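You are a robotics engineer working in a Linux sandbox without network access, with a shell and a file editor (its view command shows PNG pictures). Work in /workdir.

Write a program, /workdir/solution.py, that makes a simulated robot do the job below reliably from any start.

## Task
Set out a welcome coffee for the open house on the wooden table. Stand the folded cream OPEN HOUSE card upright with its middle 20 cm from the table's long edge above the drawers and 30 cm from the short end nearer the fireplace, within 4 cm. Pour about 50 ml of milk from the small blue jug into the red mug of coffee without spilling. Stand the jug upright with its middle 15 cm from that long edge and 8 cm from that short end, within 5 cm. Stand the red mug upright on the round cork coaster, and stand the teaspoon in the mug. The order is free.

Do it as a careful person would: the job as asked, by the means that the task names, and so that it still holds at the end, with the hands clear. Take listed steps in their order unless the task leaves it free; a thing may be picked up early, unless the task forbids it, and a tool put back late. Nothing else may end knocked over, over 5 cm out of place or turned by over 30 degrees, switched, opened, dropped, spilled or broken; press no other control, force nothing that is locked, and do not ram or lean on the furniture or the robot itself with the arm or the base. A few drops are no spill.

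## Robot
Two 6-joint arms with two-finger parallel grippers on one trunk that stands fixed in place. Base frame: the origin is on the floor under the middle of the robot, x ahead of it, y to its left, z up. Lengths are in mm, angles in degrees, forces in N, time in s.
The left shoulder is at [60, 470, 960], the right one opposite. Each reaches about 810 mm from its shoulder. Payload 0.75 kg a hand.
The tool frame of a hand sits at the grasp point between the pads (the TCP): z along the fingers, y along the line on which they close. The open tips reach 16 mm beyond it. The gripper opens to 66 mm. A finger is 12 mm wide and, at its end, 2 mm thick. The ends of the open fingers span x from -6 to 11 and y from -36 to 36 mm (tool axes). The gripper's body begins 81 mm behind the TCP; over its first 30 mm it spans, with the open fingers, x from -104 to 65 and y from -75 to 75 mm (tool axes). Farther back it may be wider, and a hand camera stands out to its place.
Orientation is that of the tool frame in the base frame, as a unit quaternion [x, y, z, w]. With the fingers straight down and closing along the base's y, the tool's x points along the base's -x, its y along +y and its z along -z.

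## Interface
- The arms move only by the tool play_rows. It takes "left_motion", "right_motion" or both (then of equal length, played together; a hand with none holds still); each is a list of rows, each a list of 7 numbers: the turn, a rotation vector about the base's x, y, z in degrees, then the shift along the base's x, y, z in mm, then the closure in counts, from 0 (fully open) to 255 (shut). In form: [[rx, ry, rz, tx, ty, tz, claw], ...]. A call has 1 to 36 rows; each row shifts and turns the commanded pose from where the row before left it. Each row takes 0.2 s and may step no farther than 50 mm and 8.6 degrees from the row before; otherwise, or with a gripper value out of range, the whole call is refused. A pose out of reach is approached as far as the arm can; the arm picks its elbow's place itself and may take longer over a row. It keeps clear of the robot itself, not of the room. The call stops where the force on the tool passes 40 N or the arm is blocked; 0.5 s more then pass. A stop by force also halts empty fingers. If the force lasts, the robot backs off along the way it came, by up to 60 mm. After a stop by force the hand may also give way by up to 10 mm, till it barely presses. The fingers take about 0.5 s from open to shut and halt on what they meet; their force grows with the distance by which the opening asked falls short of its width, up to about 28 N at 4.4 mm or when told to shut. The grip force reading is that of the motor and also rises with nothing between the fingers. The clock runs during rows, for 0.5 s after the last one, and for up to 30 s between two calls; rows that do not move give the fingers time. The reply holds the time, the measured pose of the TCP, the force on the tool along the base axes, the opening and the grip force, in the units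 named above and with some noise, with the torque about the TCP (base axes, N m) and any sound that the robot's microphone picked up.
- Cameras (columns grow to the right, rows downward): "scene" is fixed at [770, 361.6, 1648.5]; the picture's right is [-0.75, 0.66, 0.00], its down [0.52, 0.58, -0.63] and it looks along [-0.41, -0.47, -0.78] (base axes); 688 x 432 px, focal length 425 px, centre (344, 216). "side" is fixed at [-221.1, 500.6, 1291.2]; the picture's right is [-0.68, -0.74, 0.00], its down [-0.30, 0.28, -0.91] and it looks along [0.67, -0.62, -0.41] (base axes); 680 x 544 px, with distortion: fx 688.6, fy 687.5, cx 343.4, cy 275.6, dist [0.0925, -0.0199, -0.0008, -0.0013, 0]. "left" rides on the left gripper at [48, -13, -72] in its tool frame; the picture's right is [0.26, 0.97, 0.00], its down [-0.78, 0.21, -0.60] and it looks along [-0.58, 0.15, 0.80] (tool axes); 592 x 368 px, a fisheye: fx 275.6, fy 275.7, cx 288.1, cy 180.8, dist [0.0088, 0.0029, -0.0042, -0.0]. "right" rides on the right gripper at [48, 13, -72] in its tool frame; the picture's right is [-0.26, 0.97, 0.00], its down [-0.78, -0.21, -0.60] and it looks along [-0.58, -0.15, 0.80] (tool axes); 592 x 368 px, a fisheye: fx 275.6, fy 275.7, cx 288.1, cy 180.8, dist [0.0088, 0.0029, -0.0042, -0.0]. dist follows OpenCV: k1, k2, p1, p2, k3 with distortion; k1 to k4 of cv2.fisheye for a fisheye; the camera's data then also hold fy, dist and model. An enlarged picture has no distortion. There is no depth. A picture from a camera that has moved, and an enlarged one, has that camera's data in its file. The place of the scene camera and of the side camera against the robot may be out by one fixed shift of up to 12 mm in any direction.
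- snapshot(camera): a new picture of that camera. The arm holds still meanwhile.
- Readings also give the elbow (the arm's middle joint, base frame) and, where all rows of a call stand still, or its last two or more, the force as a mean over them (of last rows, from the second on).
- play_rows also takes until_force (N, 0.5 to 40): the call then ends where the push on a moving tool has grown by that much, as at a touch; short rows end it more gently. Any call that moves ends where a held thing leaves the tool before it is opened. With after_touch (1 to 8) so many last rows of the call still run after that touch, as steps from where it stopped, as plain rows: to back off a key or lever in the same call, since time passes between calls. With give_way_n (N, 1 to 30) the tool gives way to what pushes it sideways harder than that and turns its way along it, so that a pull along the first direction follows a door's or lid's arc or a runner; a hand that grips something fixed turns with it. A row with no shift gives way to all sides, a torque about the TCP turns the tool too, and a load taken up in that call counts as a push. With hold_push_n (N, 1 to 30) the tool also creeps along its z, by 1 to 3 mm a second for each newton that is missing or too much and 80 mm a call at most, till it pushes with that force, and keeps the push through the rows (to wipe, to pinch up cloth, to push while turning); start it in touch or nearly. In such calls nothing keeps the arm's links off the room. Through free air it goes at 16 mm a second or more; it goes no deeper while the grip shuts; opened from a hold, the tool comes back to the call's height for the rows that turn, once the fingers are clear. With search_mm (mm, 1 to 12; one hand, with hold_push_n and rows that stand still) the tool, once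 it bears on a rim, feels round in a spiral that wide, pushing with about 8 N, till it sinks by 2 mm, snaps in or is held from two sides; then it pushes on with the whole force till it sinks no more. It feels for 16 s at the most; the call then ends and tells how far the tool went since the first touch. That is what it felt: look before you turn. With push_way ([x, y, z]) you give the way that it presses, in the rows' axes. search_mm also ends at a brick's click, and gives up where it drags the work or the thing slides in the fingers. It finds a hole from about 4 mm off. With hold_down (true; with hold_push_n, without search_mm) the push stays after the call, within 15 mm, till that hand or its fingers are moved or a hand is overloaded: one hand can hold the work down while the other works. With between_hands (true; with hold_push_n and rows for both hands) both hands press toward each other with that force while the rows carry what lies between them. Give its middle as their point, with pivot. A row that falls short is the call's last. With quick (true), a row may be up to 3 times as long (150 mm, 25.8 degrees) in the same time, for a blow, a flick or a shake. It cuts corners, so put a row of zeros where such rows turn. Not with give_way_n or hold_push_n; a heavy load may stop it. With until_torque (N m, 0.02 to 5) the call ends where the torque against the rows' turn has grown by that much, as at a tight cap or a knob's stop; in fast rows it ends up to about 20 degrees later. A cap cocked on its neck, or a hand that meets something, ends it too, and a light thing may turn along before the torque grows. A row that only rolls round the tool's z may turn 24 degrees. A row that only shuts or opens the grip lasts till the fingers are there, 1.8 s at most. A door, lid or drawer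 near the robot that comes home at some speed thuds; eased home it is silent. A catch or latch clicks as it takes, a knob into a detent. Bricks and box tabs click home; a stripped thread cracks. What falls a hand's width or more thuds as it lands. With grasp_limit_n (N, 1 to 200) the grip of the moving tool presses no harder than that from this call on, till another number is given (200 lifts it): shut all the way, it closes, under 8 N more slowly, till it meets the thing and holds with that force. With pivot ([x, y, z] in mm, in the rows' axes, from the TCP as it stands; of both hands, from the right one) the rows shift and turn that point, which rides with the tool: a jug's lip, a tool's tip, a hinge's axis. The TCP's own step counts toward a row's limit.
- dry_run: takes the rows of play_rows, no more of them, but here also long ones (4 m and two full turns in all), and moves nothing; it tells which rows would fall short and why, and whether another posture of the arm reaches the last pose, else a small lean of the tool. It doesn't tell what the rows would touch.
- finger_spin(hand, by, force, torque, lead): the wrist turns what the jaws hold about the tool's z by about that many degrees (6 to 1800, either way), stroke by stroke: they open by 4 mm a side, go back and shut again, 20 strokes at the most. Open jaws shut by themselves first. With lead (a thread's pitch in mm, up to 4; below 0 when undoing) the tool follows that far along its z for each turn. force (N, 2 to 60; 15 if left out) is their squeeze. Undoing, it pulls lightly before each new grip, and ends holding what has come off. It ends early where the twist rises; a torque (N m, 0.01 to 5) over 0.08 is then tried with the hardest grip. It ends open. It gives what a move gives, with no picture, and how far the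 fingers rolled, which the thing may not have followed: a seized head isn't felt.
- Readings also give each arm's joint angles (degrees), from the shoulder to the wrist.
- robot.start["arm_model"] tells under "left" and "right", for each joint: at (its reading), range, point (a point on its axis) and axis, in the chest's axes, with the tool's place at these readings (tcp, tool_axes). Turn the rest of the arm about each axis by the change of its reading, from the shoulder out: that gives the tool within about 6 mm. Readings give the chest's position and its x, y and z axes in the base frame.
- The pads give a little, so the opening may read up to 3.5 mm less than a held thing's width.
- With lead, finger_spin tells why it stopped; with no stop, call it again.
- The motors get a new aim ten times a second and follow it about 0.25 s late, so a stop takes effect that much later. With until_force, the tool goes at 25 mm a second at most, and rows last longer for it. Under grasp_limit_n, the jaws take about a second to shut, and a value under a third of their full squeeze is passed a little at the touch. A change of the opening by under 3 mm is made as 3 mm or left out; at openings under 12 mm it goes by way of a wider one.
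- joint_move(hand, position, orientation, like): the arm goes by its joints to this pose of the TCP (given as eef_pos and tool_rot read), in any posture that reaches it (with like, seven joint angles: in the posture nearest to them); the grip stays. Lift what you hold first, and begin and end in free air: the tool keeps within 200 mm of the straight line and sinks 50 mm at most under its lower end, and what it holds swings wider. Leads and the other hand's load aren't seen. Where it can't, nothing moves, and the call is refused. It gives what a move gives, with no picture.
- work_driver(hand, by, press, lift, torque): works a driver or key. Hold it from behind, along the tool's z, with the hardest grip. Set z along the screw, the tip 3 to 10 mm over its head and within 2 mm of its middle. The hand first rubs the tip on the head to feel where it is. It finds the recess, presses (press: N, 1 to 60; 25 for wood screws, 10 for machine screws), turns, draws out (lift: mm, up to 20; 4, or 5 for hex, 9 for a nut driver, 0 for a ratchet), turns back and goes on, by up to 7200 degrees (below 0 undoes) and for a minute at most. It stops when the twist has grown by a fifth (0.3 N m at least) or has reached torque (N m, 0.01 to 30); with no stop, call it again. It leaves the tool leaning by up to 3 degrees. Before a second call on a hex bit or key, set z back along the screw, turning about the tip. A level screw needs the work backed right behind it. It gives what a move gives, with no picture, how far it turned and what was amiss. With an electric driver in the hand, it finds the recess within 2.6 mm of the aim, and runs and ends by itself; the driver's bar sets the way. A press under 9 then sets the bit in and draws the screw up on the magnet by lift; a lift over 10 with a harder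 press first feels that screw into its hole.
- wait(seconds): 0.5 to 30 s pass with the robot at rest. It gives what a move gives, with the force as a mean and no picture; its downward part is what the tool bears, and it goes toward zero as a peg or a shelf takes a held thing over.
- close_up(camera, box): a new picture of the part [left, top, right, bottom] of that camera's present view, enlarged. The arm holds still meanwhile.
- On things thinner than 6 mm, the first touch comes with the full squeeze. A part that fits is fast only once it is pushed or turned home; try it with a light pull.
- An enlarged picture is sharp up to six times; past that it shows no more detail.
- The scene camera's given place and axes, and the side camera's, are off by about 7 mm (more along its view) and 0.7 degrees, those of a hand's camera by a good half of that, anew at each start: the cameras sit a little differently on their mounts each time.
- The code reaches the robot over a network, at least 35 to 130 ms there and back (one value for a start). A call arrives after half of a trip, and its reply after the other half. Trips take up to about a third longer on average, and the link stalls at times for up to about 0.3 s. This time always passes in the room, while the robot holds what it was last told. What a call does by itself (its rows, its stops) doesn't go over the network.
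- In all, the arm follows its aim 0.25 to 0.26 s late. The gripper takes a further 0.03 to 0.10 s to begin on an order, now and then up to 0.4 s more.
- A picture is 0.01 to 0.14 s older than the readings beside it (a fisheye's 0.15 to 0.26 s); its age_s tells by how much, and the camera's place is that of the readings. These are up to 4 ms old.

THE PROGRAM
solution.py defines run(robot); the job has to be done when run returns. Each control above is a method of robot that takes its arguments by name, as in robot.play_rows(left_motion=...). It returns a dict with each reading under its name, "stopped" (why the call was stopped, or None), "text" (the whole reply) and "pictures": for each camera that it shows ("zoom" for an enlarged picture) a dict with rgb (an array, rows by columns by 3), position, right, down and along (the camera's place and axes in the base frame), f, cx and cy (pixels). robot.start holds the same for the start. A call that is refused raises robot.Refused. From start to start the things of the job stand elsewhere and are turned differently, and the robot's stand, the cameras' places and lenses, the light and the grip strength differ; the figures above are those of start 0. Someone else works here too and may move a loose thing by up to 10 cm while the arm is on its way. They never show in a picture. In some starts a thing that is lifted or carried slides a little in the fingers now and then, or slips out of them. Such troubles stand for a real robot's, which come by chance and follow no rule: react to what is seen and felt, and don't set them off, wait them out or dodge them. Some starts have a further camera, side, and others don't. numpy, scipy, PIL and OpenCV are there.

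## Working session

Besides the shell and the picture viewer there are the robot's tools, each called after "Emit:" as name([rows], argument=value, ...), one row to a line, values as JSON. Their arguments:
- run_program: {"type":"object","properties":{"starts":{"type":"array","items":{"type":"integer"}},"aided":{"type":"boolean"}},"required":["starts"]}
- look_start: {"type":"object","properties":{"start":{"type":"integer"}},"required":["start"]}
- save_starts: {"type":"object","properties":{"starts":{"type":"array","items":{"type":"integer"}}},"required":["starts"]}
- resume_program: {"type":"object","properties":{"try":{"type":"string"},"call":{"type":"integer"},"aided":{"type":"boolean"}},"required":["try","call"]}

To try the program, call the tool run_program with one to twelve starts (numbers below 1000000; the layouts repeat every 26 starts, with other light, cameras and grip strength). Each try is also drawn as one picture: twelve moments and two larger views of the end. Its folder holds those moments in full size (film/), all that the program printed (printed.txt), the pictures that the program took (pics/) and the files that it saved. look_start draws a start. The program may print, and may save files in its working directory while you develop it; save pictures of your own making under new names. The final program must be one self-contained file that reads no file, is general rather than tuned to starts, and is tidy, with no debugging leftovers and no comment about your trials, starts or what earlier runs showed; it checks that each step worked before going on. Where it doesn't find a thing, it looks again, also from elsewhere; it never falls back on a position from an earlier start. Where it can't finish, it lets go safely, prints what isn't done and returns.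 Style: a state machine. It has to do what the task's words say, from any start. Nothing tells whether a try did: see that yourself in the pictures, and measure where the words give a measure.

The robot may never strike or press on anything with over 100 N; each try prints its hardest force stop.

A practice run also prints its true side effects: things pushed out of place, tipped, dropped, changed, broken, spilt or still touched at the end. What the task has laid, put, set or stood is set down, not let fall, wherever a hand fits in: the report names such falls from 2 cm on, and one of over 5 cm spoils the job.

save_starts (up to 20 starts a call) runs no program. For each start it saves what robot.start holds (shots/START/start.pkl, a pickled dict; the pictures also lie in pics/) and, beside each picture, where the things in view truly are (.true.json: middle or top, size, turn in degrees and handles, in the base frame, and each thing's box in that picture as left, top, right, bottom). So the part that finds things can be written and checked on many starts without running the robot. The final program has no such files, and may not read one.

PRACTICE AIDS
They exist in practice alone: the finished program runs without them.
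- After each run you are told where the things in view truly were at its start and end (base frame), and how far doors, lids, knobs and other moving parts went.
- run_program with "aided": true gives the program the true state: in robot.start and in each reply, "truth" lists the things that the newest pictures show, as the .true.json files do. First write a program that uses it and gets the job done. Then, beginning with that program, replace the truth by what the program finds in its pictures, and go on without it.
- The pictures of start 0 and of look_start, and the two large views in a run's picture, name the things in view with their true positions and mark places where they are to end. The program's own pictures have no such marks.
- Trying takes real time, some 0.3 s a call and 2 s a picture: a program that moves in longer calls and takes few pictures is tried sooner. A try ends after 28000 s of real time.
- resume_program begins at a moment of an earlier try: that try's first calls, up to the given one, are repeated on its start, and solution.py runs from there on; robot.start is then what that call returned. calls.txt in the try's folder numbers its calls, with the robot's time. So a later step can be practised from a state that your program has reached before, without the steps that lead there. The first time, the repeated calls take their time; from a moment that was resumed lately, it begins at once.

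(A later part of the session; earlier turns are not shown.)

```bash
cd /workdir && cat src/45_motion.py src/50_room.py
```

```text
# ----------------------------------------------------------------------------
# Motion.
# ----------------------------------------------------------------------------

class Trouble(Exception):
    """A step did not work out."""


# How far the command runs ahead of each joint while it turns in its positive and its negative direction.
LEAD = np.array([[0.15, -0.35, 0.1, 0.2, 0.2, 0.2], [-0.15, -2.6, -0.75, -0.2, -0.4, -0.2]])


class Arm:
    """One arm, moved along paths of true joint angles in spite of its soft joints."""

    def __init__(self, link, name):
        start = link.robot.start
        self.link, self.name, self.other = link, name, None
        self.kinematics = Kinematics(start["arm_model"][name], start["chest position"])
        self.joints = Joints(self.kinematics)
        self.take_in(start)
        self.hand = Placed(np.eye(4), self.joints)
        self.camera = Placed(inv(self.hand.T) @ camera_pose(start["pictures"][name]), self.hand)
        self.command, self.lead = None, LEAD.copy()
        self.claw, self.load = 255 * (1 - self.opening / FULL_OPENING), None

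    def take_in(self, reply):
        self.joints.read = np.array(reply[self.name + "_joint angles"], float)[Kinematics.JOINTS]
        self.opening = reply[self.name + "_width"]

    @property
    def q(self):
        return self.joints.read + self.joints.value

    def tool(self, q):
        return self.kinematics.tool(q) @ self.hand.local

    def solve(self, T):
        return self.kinematics.solve(T @ inv(self.hand.local))

    def leeway(self, T):
        return self.kinematics.leeway(self.solve(T))

    def straight(self, poses, leeway, spacing=12.0):
        """The joint path along straight lines through tool poses; None if the arm cannot follow it."""
        steps = [poses[0]]
        for A, B in zip(poses, poses[1:]):
            twist = twist_between(A, B)
            count = math.ceil(max(length(twist[3:]), 3 * length(twist[:3]), 1) / spacing)
            steps += [twisted(A, twist * k / count) for k in range(1, count + 1)]
        path = self.solve(np.array(steps))
        if self.kinematics.leeway(path[1:]).min() > leeway and np.abs(np.diff(path, axis=0)).max() < 2.5 * spacing:
            return path
        return None

    def anchor(self):
        """Rows count from the commanded pose. Where that isn't known, command the one that holds the arm still."""
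        if self.command is None:
            self.command = self.joints.read + self.lead.mean(0)
            T = self.kinematics.tool(self.command)
            with contextlib.suppress(Trouble):
                self.link.call("joint_move", hand=self.name, position=T[:3, 3].tolist(),
                               orientation=Rotation.from_matrix(T[:3, :3]).as_quat().tolist(),
                               like=np.insert(self.command, 2, 0).tolist())
        return self.command

    def play(self, commands, still=0, **options):
        """Send joint commands, one a row."""
        rows, before = [], self.kinematics.tool(self.anchor())
        for command in commands:
            now = self.kinematics.tool(command)
            twist = twist_between(before, now)
            count = math.ceil(max(length(twist[:3]) / 8.4, length(twist[3:]) / 48, 1e-3))
            rows += [[*map(float, twist / count), round(self.claw)]] * count
            before, self.command = now, command
        rows += [[0.0] * 6 + [round(self.claw)]] * still
        for k in range(0, len(rows), 36):
            reply = self.link.call("play_rows", **{self.name + "_motion": rows[k:k + 36]}, **options)
            if reply["stopped"] or "out of reach" in reply["text"]:
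                self.command = None
                raise Trouble(f"the {self.name} arm was stopped: {reply['stopped'] or 'out of reach'}")

    def follow(self, path, speed, learn=True):
        """Go along a joint path at this speed (mm/s), with a gentle start and end."""
        path = np.vstack([self.q, path]) - self.joints.value
        tools = [self.kinematics.tool(q) for q in path]
        steps = [twist_between(A, B) for A, B in zip(tools, tools[1:])]
        run = np.r_[0, np.cumsum([max(length(s[3:]), 4.5 * length(s[:3]), 1e-3) for s in steps])]
        count = math.ceil(run[-1] / (0.2 * speed)) + 2
        pace = np.minimum(np.minimum(np.arange(count), np.arange(count)[::-1]) + 1, 3)
        marks = np.cumsum(pace) / pace.sum() * run[-1]
        here, ahead, commands = path[0], self.anchor() - path[0], []
        for q in np.stack([np.interp(marks, run, c) for c in path.T], -1):
            ahead = np.clip(ahead + 12 * (q - here), self.lead[1], self.lead[0])
            commands.append(q + ahead)
            here = q
        self.play(commands, still=1)
        if learn and speed <= 80:
            self.learn(ahead == self.lead)

    def learn(self, pulling):
        """Take the present lead of the joints that were last pulled one way as their lead for that way."""
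        self.lead = np.where(pulling, self.command - self.joints.read, self.lead)
        least = 0.4 * (LEAD[0] - LEAD[1])
        self.lead[0] = np.where(pulling[1], np.maximum(self.lead[0], self.lead[1] + least), self.lead[0])
        self.lead[1] = np.minimum(self.lead[1], self.lead[0] - least)
        self.lead = np.clip(self.lead, LEAD - 2, LEAD + 2)

    def settle(self, q, within):
        """Correct the joints one by one until the tool is this near (mm) to where they put it."""
        self.link.call("wait", seconds=0.5)
        for _ in range(6):
            off = q - self.q
            effect = self.kinematics.jacobian(q, self.hand.at) * [[2], [2], [2], [1], [1], [1]]
            wrong = np.linalg.norm(effect, axis=0) * np.abs(off) > 0.45 * within
            if length(effect @ off) < within or not wrong.any():
                break
            pulling = np.array([wrong & (off > 0), wrong & (off < 0)])
            aim = np.where(wrong, q - self.joints.value + (pulling * self.lead).sum(0), self.command)
            self.play([(self.command + aim) / 2, aim], still=1)
            self.learn(pulling)

    def relax(self):
        """Stand still with the command drawn back from the joints' lead, so that the arm does not creep."""
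        limit = (LEAD[0] - LEAD[1]) / 4
        command = self.anchor()
        self.play([command + np.clip(self.joints.read + self.lead.mean(0) - command, -limit, limit)], still=1)

    def go(self, poses, speed, within=None, learn=True):
        """Move the tool along straight lines through poses."""
        path = self.straight([self.hand.T, *poses], leeway=-6)
        if path is None:
            raise Trouble(f"the {self.name} arm cannot reach along its way")
        self.follow(path[1:], speed, learn)
        if within:
            self.settle(path[-1], within)

    def set_fingers(self, opening, force=200):
        self.claw = 255 * (1 - opening / FULL_OPENING)
        self.play([], still=3, grasp_limit_n=force)


class Link:
    """The connection to the robot; every reply brings the readings of both arms up to date."""

    def __init__(self, robot):
        self.robot = robot
        self.arms = [Arm(self, name) for name in ("left", "right")]
        self.arms[0].other, self.arms[1].other = self.arms[::-1]

    def call(self, control, **arguments):
        try:
            reply = getattr(self.robot, control)(**arguments)
        except self.robot.Refused as refusal:
            raise Trouble(f"{control} was refused: {refusal}") from refusal
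        for arm in self.arms:
            if arm.name + "_width" in reply:
                arm.take_in(reply)
        return reply


# ----------------------------------------------------------------------------
# The room: where things are, kept up to date from all cameras.
# ----------------------------------------------------------------------------

# Standard deviations of corrections: three turns, then three shifts.
ON_TABLE = [0.05, 0.05, 10, 6, 6, 0.1]
IN_HAND = [3, 3, 3, 3, 3, 3]
HAND_SLACK = np.array([0.3, 0.3, 0.3, 1.2, 1.2, 1.2])


def verdict(shares):
    """Whether a thing's outline met its edges in the pictures; None if it was hardly in view."""
    met, seen = shares.sum(0).T
    return bool((met > 0.5 * seen - 0.12).all()) if seen.max() > 0.25 else None


class Room:
    """The things, the table's corner and the true places of cameras and hands."""

    def __init__(self, link):
        self.link, self.arms, self.belief = link, link.arms, Belief()
        self.table, self.slab = Placed(np.eye(4)), Thing(Slab(), np.eye(4))
        self.things, self.missing, self.sighted = {}, set(SHAPES), set()
        self.corner = self.free_area = None
        self.cameras = {arm.name: arm.camera for arm in self.arms}
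        self.lenses = link.robot.start["pictures"]
        self.fixed = [name for name in ("scene", "side") if name in self.lenses]
        for name in self.fixed:
            self.cameras[name] = Placed(camera_pose(self.lenses[name]))
            self.belief.admit(self.cameras[name], [0.6, 0.6, 0.6, 8, 8, 9])
        for arm in self.arms:
            self.belief.admit(arm.joints, [0.8, 1, 1, 2.5, 2.5, 2.5])
            self.belief.admit(arm.camera, [0.3, 0.3, 0.3, 3.5, 3.5, 3.5])

    @property
    def middle(self):
        """A point amid the things, or in front of the robot while none is known."""
        return np.median([t.at for t in self.things.values()] or [[450, 0, TABLE_Z]], axis=0)

    def riding_on(self, carrier):
        return [t for t in self.things.values() if t.rides_on(carrier)]

    def spot(self, inward, along):
        """The point of the table that is so far from its long edge and from its short end."""
        return apply(self.corner, [inward, -along, 0])

    def measures(self, points):
        return apply(inv(self.corner), points)[..., :2] * [1, -1]

    def beyond_free_area(self, points):
        """How far points lie toward the table's clutter, or too near its edge."""
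        measures = self.measures(points)
        return np.maximum(measures - self.free_area - 30, 3 * (30 - measures)).max(-1).clip(0)

    def layout(self):
        return {name: (t.parent, t.local) for name, t in self.things.items()}

    def changed_since(self, layout, by):
        """Whether a part of any thing has moved by so much against what carries it."""
        for name, thing in self.things.items():
            parent, before = layout.get(name, (None, None))
            if parent is not thing.parent:
                return True
            moves = apply(thing.local, thing.shape.cloud) - apply(before, thing.shape.cloud)
            if thing.shape is not DIPPED_SPOON and np.linalg.norm(moves, axis=1).max() > by:
                return True
        return False

    def stand(self, name, T):
        """Believe a thing to stand upright under a pose: on the coaster if it is the mug and over it."""
        coaster = self.things.get("coaster")
        raised = name == "mug" and coaster and length((T[:2, 3] - coaster.at[:2])) < 0.8 * Disc.radius
        thing = self.things.setdefault(name, Thing(SHAPES[name], T))
        thing.shape = SHAPES[name]
        thing.place(standing(T[:2, 3], yaw_of(T), TABLE_Z + (Disc.height if raised else 0)), self.table)

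    @contextlib.contextmanager
    def supposing(self, name, T):
        """Take a standing thing to be elsewhere for a while."""
        thing = self.things[name]
        real = thing.local
        thing.place(T, self.table)
        yield
        thing.put(real, self.table)

    def dip(self, turn, slope):
        """Believe the spoon to lean in the mug."""
        spoon = self.things["spoon"]
        self.belief.dismiss(spoon)
        spoon.shape = DIPPED_SPOON
        spoon.put(spoon_in_mug(turn, slope), self.things["mug"])

    def forget(self, name):
        self.missing.discard(name)
        if name in self.things:
            self.belief.dismiss(self.things.pop(name))

    def picture(self, name, focus=None):
        """A picture of a camera, enlarged on the points of focus; None if they are out of its view."""
        if focus is None:
            return self.masked(name, self.link.call("snapshot", camera=name)["pictures"][name])
        lens = Picture(self.lenses[name], self.cameras[name])
        size = np.array(lens.free.shape[::-1])
        pixels = lens.project(focus)
        middle, half = (pixels.max(0) + pixels.min(0)) / 2, np.maximum(np.ptp(pixels, axis=0) / 2 + 6, size / 14)
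        box = np.clip([middle - half, middle + half], 0, size).astype(int)
        if (box[1] - box[0]).min() < 24:
            return None
        return self.masked(name, self.link.call("close_up", camera=name, box=box.ravel().tolist())["pictures"]["zoom"])

    def masked(self, name, data):
        picture = Picture(data, self.cameras[name])
        for arm in self.arms:
            bodies = arm.kinematics.bodies(arm.hand.T, arm.q, arm.opening)
            picture.hide(bodies[:2] if arm.name == name else bodies)
        return picture

    def close_ups(self, things, margin):
        corners = box_points(*[(-margin, margin)] * 2, (0, 1), 999)
        focus = np.vstack([t.cloud[::3, None] + corners for t in things]).reshape(-1, 3)
        return [p for p in (self.picture(name, focus) for name in self.fixed) if p]

    def calibrate_mount(self, arm, pictures):
        """Find where the hand's camera sits from where it sees the finger tips; False if it does not see them."""
        tips = Thing(FingerTips(arm.opening), np.eye(4), arm.hand)
        for picture in pictures:
            picture.free[3:-3, 3:-3] = 1
            picture.refresh()
        shifts = np.vstack([square_grid(11, 1.0) + depth * UP for depth in range(-12, 13, 2)])
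        tried = np.hstack([0 * shifts, shifts @ arm.camera.T[:3, :3].T])
        scores = sum(agreement(p, tips, tried, slack=1.0) for p in pictures)
        arm.camera.value = arm.camera.value - np.r_[0, 0, 0, shifts[scores.argmax()]]
        cov, shares = adjust(self.belief, pictures, [tips], (2.5, 2, 1.5, 1, 1))
        if shares[0][..., 0].max(0).min() < 0.5:
            self.belief.assume(self.belief.mean)
            return False
        self.belief.cov, self.belief.mean = cov, self.belief.values
        return True

    def search_table(self, pictures):
        """Give each missing thing its likeliest place anywhere on the table in front of the robot."""
        for name in sorted(self.missing):
            _, T = search(pictures, SHAPES[name], np.array([450, 0, TABLE_Z]), 500, tries=6)
            if T is not None:
                self.stand(name, T)

    def fix_corner(self, pictures, goals):
        """Find the table's corner, and take the strip that the things and their goals span as free of clutter."""
        places = np.array([t.at for t in self.things.values()])
        score, corner = find_corner(pictures, places, self.blockers())
        if score < 0.5:
            return False
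        self.corner = corner
        self.belief.dismiss(self.table)
        self.free_area = np.maximum(np.max(goals, axis=0), [0, self.measures(places)[:, 1].max()])
        return True

    def blockers(self):
        return [t for t in self.things.values() if t.shape.height > 30] + [self.slab]

    def fit(self, pictures):
        """Fit everything to the pictures; returns the covariance and a verdict by thing."""
        things = {name: t for name, t in self.things.items() if t.shape is not DIPPED_SPOON}
        for thing in things.values():
            thing.put(thing.local, thing.parent)
            self.belief.admit(thing, ON_TABLE if thing.parent is self.table else IN_HAND)
        cov, shares = adjust(self.belief, pictures, list(things.values()), blockers=self.blockers())
        return cov, dict(zip(things, map(verdict, shares)))

    def observe(self, arms, doubt=0.0):
        """Bring the belief up to date with pictures of these arms' cameras and the fixed ones."""
        for arm in arms:
            arm.relax()
            arm.hand.put(np.eye(4), arm.joints)
            self.belief.admit(arm.hand, HAND_SLACK * (1 if arm.load is None else 2))
        if self.corner is None:
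            self.belief.admit(self.table, [1e-3, 1e-3, 3, 40, 40, 1e-3])
        near = [self.picture(arm.name) for arm in arms]
        if not self.things:
            return near
        pictures = near + self.close_ups(self.things.values(), 25)
        self.align_cameras(pictures, doubt)
        before = self.layout()
        cov, verdicts = self.fit(pictures)
        doubted = [name for name in verdicts if verdicts[name] is False]
        if any([self.seek(name, pictures) for name in doubted]):
            pictures = near + self.close_ups(self.things.values(), 25)
            cov, verdicts = self.fit(pictures)
        self.belief.cov, self.belief.mean = cov, self.belief.values
        self.sighted = {name for name in verdicts if verdicts[name]}
        self.missing -= self.sighted
        for name in set(doubted) - self.sighted:
            parent, local = before[name]
            self.things[name].put(local, parent)
            if parent is self.table:
                self.missing.add(name)
        self.seek_spoon_in_mug(pictures)
        return pictures

    def align_cameras(self, pictures, doubt):
        """Bring the cameras that are known too roughly for a fit near to their places."""
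        things = [t for t in self.things.values() if t.parent is self.table]
        at_things = np.hstack([np.radians(np.cross(np.eye(3), self.middle).T), np.eye(3)])
        for picture in pictures:
            L = self.belief.lever(picture.camera)
            cov = L @ self.belief.cov @ L.T
            if np.trace(at_things @ cov @ at_things.T) > 7 ** 2:
                align(self.belief, picture, things, cov + np.diag([0] * 3 + [doubt ** 2] * 3))

    def seek(self, name, pictures):
        """Search for a thing that isn't seen where it was believed to be; True if there is a likelier place."""
        thing = self.things[name]
        if thing.parent is self.table:
            pictures = pictures + self.close_ups([thing], 130)
            found = [search(pictures, thing.shape, thing.at, 200), sweep(pictures, thing.shape, thing.T, 12)]
        else:
            found = [swing(pictures, thing)]
        score, T = max(found, key=first)
        if score < sum(agreement(p, thing, np.zeros((1, 6)))[0] for p in pictures) + 0.03:
            return False
        if thing.parent is self.table:
            self.stand(name, T)
        else:
            thing.place(T, thing.parent)
        return True

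    def seek_spoon_in_mug(self, pictures):
        """Find which way the spoon leans if it is in the mug, or might be."""
        mug, spoon = self.things.get("mug"), self.things.get("spoon")
        if not (mug and spoon) or not (spoon.parent is mug or "spoon" in self.missing):
            return

        def score(leaning):
            trial = Thing(DIPPED_SPOON, spoon_in_mug(*leaning), mug)
            away = abs(wrap(leaning[0] - bearing(spoon.local[:3, 0]))) * (spoon.parent is mug)
            return sum(agreement(p, trial, np.zeros((1, 6)), slack=1.5)[0] for p in pictures) - away / 600

        turn, _ = max(itertools.product(range(0, 360, 4), (31, 22)), key=score)
        best = max(itertools.product(range(turn - 4, turn + 5, 2), range(16, 37, 3)), key=score)
        if score(best) > 0.3 * len(pictures):
            self.dip(*best)
            self.sighted.add("spoon")
            self.missing.discard("spoon")

    def level(self, arm, low, high):
        """The level of the drink between two bounds, as an arm's camera and the fixed ones see it; else None."""
        mug = self.things["mug"]
        focus = mug.at + box_points((-50, 50), (-50, 50), (60, 110), 999)
        pictures = [self.picture(name, focus) for name in (arm.name, *self.fixed)]
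        scores = sum(waterline(p, mug, [self.things["jug"]]) for p in pictures if p) * (LEVELS > low) * (LEVELS < high)
        if scores.max() < 0.2:
            return None
        weights = np.maximum(scores - 0.6 * scores.max(), 0) * (np.abs(LEVELS - LEVELS[scores.argmax()]) < 2)
        return weights @ LEVELS / weights.sum()
```

```bash
cd /workdir && cat src/60_plan.py src/65_grips.py
```

```text
# ----------------------------------------------------------------------------
# Planning: clearances, ways through the air and places to look from.
# ----------------------------------------------------------------------------

HOVER, LIFT = 60.0, 20.0
# Distances from other things that must be kept, and that are ample: as a rule, and for fine work.
MARGINS, FINE_MARGINS = (6, 22), (3, 11)


def shortfall(value, least, enough):
    """A cost that is zero for a value that is enough, and forbids one under the least."""
    return np.where(value < least, np.inf, (np.maximum(enough - value, 0) / (enough - least)) ** 2)


def cheapest(options, refine, limit):
    """The best (cost, result) that `refine` makes of (lower bound, option) pairs, of which it tries only a few."""
    best = np.inf, None
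    for k, (bound, option) in enumerate(sorted(options, key=first)):
        if bound >= best[0] - 0.03 or k >= (limit if best[1] else 5 * limit):
            break
        best = min(best, refine(option), key=first)
    return best


def clearance(points, obstacles):
    """The least distance of the points from the things."""
    least = 99.0
    for thing in obstacles:
        local = apply(inv(thing.T), points)
        near = local[((local - thing.shape.middle) ** 2).sum(-1) < (thing.shape.extent + 70) ** 2]
        if len(near):
            least = min(least, thing.shape.gap(near).min())
    return least


def hand_clearance(room, poses, opening, ignore=()):
    """The least distance of the hand in these poses from the things, the trunk and the table."""
    palm = np.vstack([apply(T, PALM_POINTS) for T in poses])
    points = np.vstack([palm] + [apply(T, finger_points(round(opening))) for T in poses])
    obstacles = [t for t in room.things.values() if t not in ignore] + [room.slab]
    return min(clearance(points, obstacles), palm[:, 2].min() - TABLE_Z - 10)


def swept(arm, path):
    """Points of the space that an arm takes up along a joint path."""
    return np.vstack([arm.kinematics.skeleton(q) for q in path])


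def arm_clearance(arm, q, points):
    """About how far an arm in a posture is from the other one, which is given by points."""
    return cdist(arm.kinematics.skeleton(q), points).min() - 80


def path_clearance(room, arm, path, opening, load, hold, touching=()):
    """The least distance from anything else along a joint path. `load` are the things that ride along, and
    `hold` is the pose in the room against which the hand holds them."""
    hands = [arm.tool(q) for q in path]
    gap = min(hand_clearance(room, hands, opening, load), arm_clearance(arm.other, arm.other.q, swept(arm, path[::2])))
    if load:
        cloud = apply(inv(hold), np.vstack([t.cloud for t in load]))
        others = [t for t in room.things.values() if t not in load and t not in touching] + [room.slab]
        gap = min(gap, clearance(np.vstack([apply(T, cloud) for T in hands]), others))
    return gap


def joint_line(a, b, spacing=3.0):
    return np.linspace(a, b, int(np.abs(b - a).max() / spacing) + 2)


def travel(room, arm, goal):
    """Take a hand that holds nothing that could spill through the air to a posture."""
    start, load = arm.q, room.riding_on(arm.hand)
    if np.isnan(goal).any():
        raise Trouble(f"the {arm.name} arm cannot reach its aim")
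    lowest = np.vstack([finger_points(round(arm.opening))] + [apply(inv(arm.hand.T), t.cloud) for t in load])

    def room_on(path):
        height = min(apply(arm.tool(q), lowest)[:, 2].min() for q in path) - TABLE_Z
        return min(height, path_clearance(room, arm, path, arm.opening, load, arm.hand.T))

    ways, at_start = [], room_on([start]) - 2
    enough = min(35, at_start, room_on([goal]) - 2)
    for up, down in sorted(itertools.product((0, 8, 18, 30), repeat=2), key=sum):
        corners = [start, start - [0, up, 0, 0, 0, 0], goal - [0, down, 0, 0, 0, 0], goal]
        path = np.vstack([joint_line(a, b) for a, b in zip(corners, corners[1:])])
        ways.append((room_on(path), path))
        if ways[-1][0] >= enough:
            break
    gap, path = max(ways, key=first)
    if gap < min(3, at_start):
        raise Trouble(f"the {arm.name} arm finds no free way")
    arm.follow(path, 200)


def rest_posture(room, arm):
    """A posture beside the table in which the arm hides least from the fixed cameras."""
    places = [t.at for t in room.things.values()] + [room.middle]
    spots = np.vstack([at + square_grid(60, 30) + 40 * UP for at in places])

    def hidden(q):
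        cost = 0.002 * abs(q[0] + 10)
        for name, weight in zip(room.fixed, (1.0, 0.5)):
            lens = Picture(room.lenses[name], room.cameras[name])
            lens.hide(arm.kinematics.bodies(arm.tool(q), q, FULL_OPENING))
            cost += weight * (1 - lens.read(lens.free, lens.project(spots)).mean())
        return cost

    return min((np.array([waist, shoulder, elbow, 0, 180 - shoulder - elbow, 0.0])
                for waist in (-34, -10, 12) for shoulder, elbow in ((-10, 92), (-32, 112))), key=hidden)


def viewpoints(arm, target, leeway, step=30):
    """Postures well over the table from which the hand's camera looks at a point, and the camera's places."""
    turns = np.array([pose(tool_axes(rot(tilt * heading(toward)) @ -UP, heading(roll))) for tilt, toward, roll
                      in itertools.product((5, 20, 35, 50), range(0, 360, step), range(0, 360, 30))])
    hands = np.concatenate([shifted(turns @ pose(None, -distance * unit([-0.4, 0, 0.9]) - arm.camera.local[:3, 3]), target)
                            for distance in (290, 340, 400, 470, 550, 650)])
    lowest = (hands[:, 2, :3] @ np.vstack([PALM_POINTS, [0, 0, 16]]).T).min(1) + hands[:, 2, 3]
    postures = arm.solve(hands)
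    good = (arm.kinematics.leeway(postures) > leeway) & (lowest > TABLE_Z + 180) & (np.abs(postures[:, 3]) < 60)
    return postures[good], (hands[good] @ arm.camera.local)[:, :3, 3]


def unlike_views(arm, target, count):
    """A few near viewpoints that differ as much as can be."""
    postures, eyes = viewpoints(arm, target, 20)
    if not len(postures):
        return []
    distances = np.linalg.norm(eyes - target, axis=1)
    postures = postures[distances < np.sort(distances)[:80].max() + 1]
    chosen = [arm.q]
    while len(chosen) <= count:
        gaps = np.linalg.norm((postures[:, None] - chosen) * [2, 2, 2, 1.5, 1.5, 0.6], axis=-1)
        chosen.append(postures[gaps[:, 0].argmin() if len(chosen) == 1 else gaps[:, 1:].min(1).argmax()])
    return sorted(chosen[1:], key=lambda q: q[5])


def wall_in_sight(mug_at, eye, screens):
    """The share of the mug's far wall, at the height of the drink, that is seen from a place past convex screens."""
    wall = np.array([MUG_BORE * heading(bearing(eye - mug_at) + a) + 64 * UP for a in range(116, 245, 8)])
    sight = eye - mug_at - wall
    seen = np.linalg.norm((wall + sight * (MUG.height - wall[:, 2:]) / sight[:, 2:])[:, :2], axis=1) < MUG_BORE - 3
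    axes = tool_axes(mug_at - eye, UP)

    def flat(points):
        view = (points - eye) @ axes
        return (view[:, :2] / np.maximum(view[:, 2:], 1) * length(eye - mug_at)).astype(np.float32)

    spots = flat(mug_at + wall).tolist()
    for screen in screens:
        hull = cv2.convexHull(flat(screen))
        seen &= [cv2.pointPolygonTest(hull, spot, True) < -3 for spot in spots]
    return seen.mean()


def lookout(room, arm, busy, screens, shunned):
    """The posture from which an arm best sees the level in the mug past `screens`, clear of the points `busy`
    that the other arm sweeps, and from another side than the bearings in `shunned`."""
    mug = room.things["mug"]
    options = []
    for q, eye in zip(*viewpoints(arm, mug.at + 80 * UP, 10, step=15)):
        coarse = length(eye - mug.at) / 400 / max(length(unit(eye - mug.at)[:2]), 0.1)
        tried = sum(abs(wrap(bearing(eye - mug.at) - side)) < 20 for side in shunned)
        options.append((0.3 * coarse + 3 * (1 - wall_in_sight(mug.at, eye, screens)) + tried + abs(q[3]) / 300, q))

    def refine(option):
        cost, q = option
        return cost + shortfall(arm_clearance(arm, q, busy), 20, 45), [q]

    _, found = cheapest([(cost, (cost, q)) for cost, q in options], refine, len(options))
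    return found[0] if found else arm.q


def reach_cost(arm, hands):
    return shortfall(arm.leeway(hands), 3, 20)


def access_cost(arm, hands):
    """What it costs in nearness to the arm's limits to take or leave a thing with the hand in these poses."""
    return np.max([reach_cost(arm, T) for T in (hands, backed(hands, HOVER), shifted(hands, LIFT * UP))], axis=0)


def approach_cost(room, hand, grip, ignore):
    """What it costs in nearness to things for the open hand to come to a pose, or to leave it."""
    gap = hand_clearance(room, [backed(hand, d) for d in (0, 20, 40, HOVER)], grip.opening, ignore)
    return shortfall(gap, *grip.margins)


def sweep_cost(room, arm, thing, grip, poses, touching, margins=MARGINS):
    """What it costs in nearness to things and to the arm's limits to move a held thing through poses."""
    path = arm.straight([T @ grip.held for T in poses], leeway=1, spacing=20)
    if path is None:
        return np.inf
    gap = path_clearance(room, arm, path, grip.opening, room.riding_on(thing), thing.T @ grip.held, touching)
    return shortfall(gap, *margins) + shortfall(arm.kinematics.leeway(path).min(), 1, 18)


def carry_way(room, arm, thing, grip, start, end):
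    """The cheapest way for an upright thing, as low over the table as it can be: (cost, poses)."""
    aside = np.cross(unit((end - start)[:3, 3] * [1, 1, 0]), UP)
    # A wide turn may have to go the long way round, for the wrist's sake.
    spins = (0, 180) if abs(wrap(yaw_of(end) - yaw_of(start))) > 60 else (0,)
    options = []
    for height in (LIFT, 35, 75, 120):
        a, b = (shifted(T, UP * max(0, TABLE_Z + height - apply(T, thing.shape.cloud)[:, 2].min())) for T in (start, end))
        for detour, spin in itertools.product((0, 45, -45, 90, -90, 140, -140), spins):
            middle = shifted(blend(a, b, 0.5) @ pose(rot_z(spin)), aside * detour)
            beyond = room.beyond_free_area(middle[:3, 3]) * (detour != 0)
            if beyond < 1.5 * height:
                cost = (height - LIFT) / 30 + abs(detour) / 250 + beyond / 100 + spin / 900
                options.append((cost, (cost, [a, middle, b] + [end] * int(b[2, 3] > end[2, 3] + 2))))

    def refine(option):
        cost, poses = option
        return cost + sweep_cost(room, arm, thing, grip, poses, [room.things.get("coaster")]), poses

    return cheapest(options, refine, len(options))


class Aim:
    """What is to be done with a held thing: a choice of moves, each a row of its poses with a cost. It is let go
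    after the move unless another aim follows. Without `level` it may take any way to the move's beginning."""

    def __init__(self, moves, costs, touching=(), margins=MARGINS, level=True, then=None):
        self.moves, self.costs = np.asarray(moves), np.asarray(costs, float)
        self.touching, self.margins, self.level, self.then = touching, margins, level, then

    def bounds(self, arm, held):
        """A lower bound on the cost of each move, for each of many poses of the hand on the thing."""
        hands = self.moves @ held[:, None, None]
        reach = reach_cost(arm, hands).max(-1)
        if self.then:
            return self.costs + reach + self.then.bounds(arm, held).min(1, keepdims=True)
        return self.costs + np.maximum(reach, reach_cost(arm, backed(hands[:, :, -1], HOVER)))

    def plan(self, room, arm, thing, grip, start, limit=8):
        """Choose a move and the way to it: (cost, (index of the move, way))."""
        costs = self.bounds(arm, grip.held[None])[0]
        if self.level:
            costs = costs + np.abs(wrap(yaw_of(self.moves[:, 0]) - yaw_of(start))) / 400

        def refine(k):
            move = self.moves[k]
            cost, way = costs[k] + sweep_cost(room, arm, thing, grip, move, self.touching, self.margins), None
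            if cost < np.inf and self.then:
                cost += self.then.plan(room, arm, thing, grip, move[0], 2)[0] - self.then.bounds(arm, grip.held[None]).min()
            elif cost < np.inf:
                cost += approach_cost(room, move[-1] @ grip.held, grip, room.riding_on(thing))
            if cost < np.inf and self.level:
                extra, way = carry_way(room, arm, thing, grip, start, move[0])
                cost += extra
            return cost, (k, way)

        return cheapest(zip(costs, itertools.count()), refine, limit)


def plan_pick(room, thing, grips, aim, limit=8):
    """Choose an arm and a grip that also suit the aim: (cost, (arm, grip, index of the move, way))."""
    options = []
    for arm in room.arms:
        costs = access_cost(arm, thing.T @ np.array([grip.T for grip in grips]))
        for grip, cost in zip(grips, costs):
            if cost < np.inf:
                cost += grip.cost + approach_cost(room, thing.T @ grip.T, grip, [thing])
            if cost < np.inf:
                options.append((cost + aim.bounds(arm, grip.held[None]).min(), (cost, arm, grip)))

    def refine(option):
        cost, arm, grip = option
        extra, choice = aim.plan(room, arm, thing, grip, thing.T @ grip.T @ inv(grip.held), 3)
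        return cost + extra, choice and (arm, grip, *choice)

    return cheapest(options, refine, limit)


def prospects(room, poses, grips, aim):
    """A lower bound on the cost of picking a thing up in each of the poses and going on to the aim."""
    hands, held = np.array([grip.T for grip in grips]), np.array([grip.held for grip in grips])
    own = np.array([grip.cost for grip in grips])
    return np.min([access_cost(arm, poses[:, None] @ hands) + own + aim.bounds(arm, held).min(1) for arm in room.arms],
                  axis=(0, 2))


# ----------------------------------------------------------------------------
# Where the things are held, and the moves that are made with them.
# ----------------------------------------------------------------------------

# The hand's pose in the thing's frame as it closes and once it holds, the opening before the grasp,
# the range of openings that hold, the limit of the squeeze, a cost, and the margins to other things.
Grip = collections.namedtuple("Grip", "T held opening widths force cost margins", defaults=[MARGINS])


def pinch(point, slant, side, at=(3.2, 0, 16)):
    """The hand closing along y and leaning toward x, with the spot `at` of its fingers on a point."""
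    R = tool_axes(rot_y(slant) @ -UP, np.array([side, 0.0, 0]))
    return pose(R, point - R @ at)


def rim_grips(radius, height, turns, slants):
    """One finger inside a vessel and one outside, at these bearings from its handle."""
    grips = []
    for turn, slant, side in itertools.product(turns, slants, (1, -1)):
        T = pose(rot_z(turn + 90)) @ pinch([-0.18 * slant, -radius, height], slant, side)
        grips.append(Grip(T, T, 26, (2, 9), 200, abs(slant) / 80))
    return grips


def mug_grips(level):
    return rim_grips(37, max(74, level + 7), range(50, 311, 20), (0, 15, -15, 30, -30))


def jug_grips():
    return rim_grips(28.3, 74, (40, -40), (0, 10, -10, 20, -20))


def card_grips():
    """Gently, over the ridge. A hand that comes a little from the side tips the card into line with itself."""
    def hand(slant, roll, side):
        return pose(rot_x(roll), [0, 0, 37]) @ pinch([0, 0, -3], slant, side)

    return [Grip(hand(slant, roll, side), hand(slant, roll / 5, side), 40, (3, 30), 7, (slant / 70) ** 2 + abs(roll) / 20)
            for slant in (0, 15, -15, 28, -28, 40, -40, 50, -50) for roll in (0, 10, -10, 20, -20) for side in (1, -1)]


def spoon_grips():
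    """Near the end of the handle, with the tips down on the table."""
    hands = [(pinch([98, 0, 0], slant, side, (8.1 if side > 0 else -1.7, 0, 16)), slant)
             for slant in (34, 28, 20, 10, 0) for side in (1, -1)]
    return [Grip(T, T, 23, (4, 13), 200, abs(slant - 20) / 60, FINE_MARGINS) for T, slant in hands]


def setting(room, name, poses, costs, support=None):
    """The aim of standing a thing in one of the poses, which cost more the nearer they are to other things."""
    thing = room.things[name]
    others = [t for t in room.things.values() if t is not support and not t.rides_on(thing)]
    clouds = np.vstack([t.cloud for t in others] + [np.zeros((1, 3))])
    gaps = [min(clearance(trial.cloud, others), clearance(clouds, [trial])) for trial in (Thing(SHAPES[name], T) for T in poses)]
    moves = [[shifted(T, LIFT * UP), T] for T in poses]
    return Aim(moves, costs + shortfall(np.array(gaps), *MARGINS), touching=list(room.things.values()), level=name != "spoon")


def dipping(room):
    """The aim of lowering the spoon through the middle of the mug's mouth, best leaning toward the mug's handle."""
    mug, moves, costs = room.things["mug"], [], []
    for turn, slope in itertools.product(range(0, 360, 10), (26, 16)):
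        centred = mug.T @ spoon_in_mug(turn, slope, 0)
        moves.append([shifted(centred, 112 * UP), shifted(centred, 55 * UP), mug.T @ spoon_in_mug(turn, slope, 24)])
        costs.append(abs(wrap(turn)) / 200 + (26 - slope) / 20)
    return Aim(moves, costs, touching=[mug], margins=FINE_MARGINS, level=False)


SIDES, TILTS = np.arange(0, 360, 10), (0, 15, 30, 45, 60, 75, 88)


def tilted_jug(mug_at, side, tilt):
    """The jug's pose when it is tilted over a mug, coming from the bearing `side`."""
    R = rot_z(side) @ rot_y(-tilt)
    out = np.interp(tilt, (0, 15, 30, 60), (54, 35, 19, 17))
    above = np.interp(tilt, (0, 15, 30, 45, 60), (24, 32, 38, 20, 15))
    return pose(R, mug_at + out * heading(side) + (MUG.height + above) * UP - R @ JUG_LIP)


def beside_cost(turns):
    """What it costs to bring the jug to a side of the mug that is so many degrees from its handle or the spoon."""
    return 4 * shortfall(np.abs(wrap(turns)), -1, 110)


def pouring(mug_at, costs, then):
    """The aim of tilting the jug over the mug from one of the sides."""
    return Aim([[tilted_jug(mug_at, side, tilt) for tilt in TILTS] for side in SIDES], costs, margins=FINE_MARGINS, then=then)


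def pouring_screens(arm, jug, held, mug):
    """The convex bodies that may hide the inside of the mug while the jug is in this pose."""
    body = apply(jug, JUG.body[0].points[::2, ::3].reshape(-1, 3))
    return [body[body[:, 2] > mug.at[2] + MUG.height - 5]] + arm.kinematics.bodies(jug @ held, arm.solve(jug @ held), 4)
```

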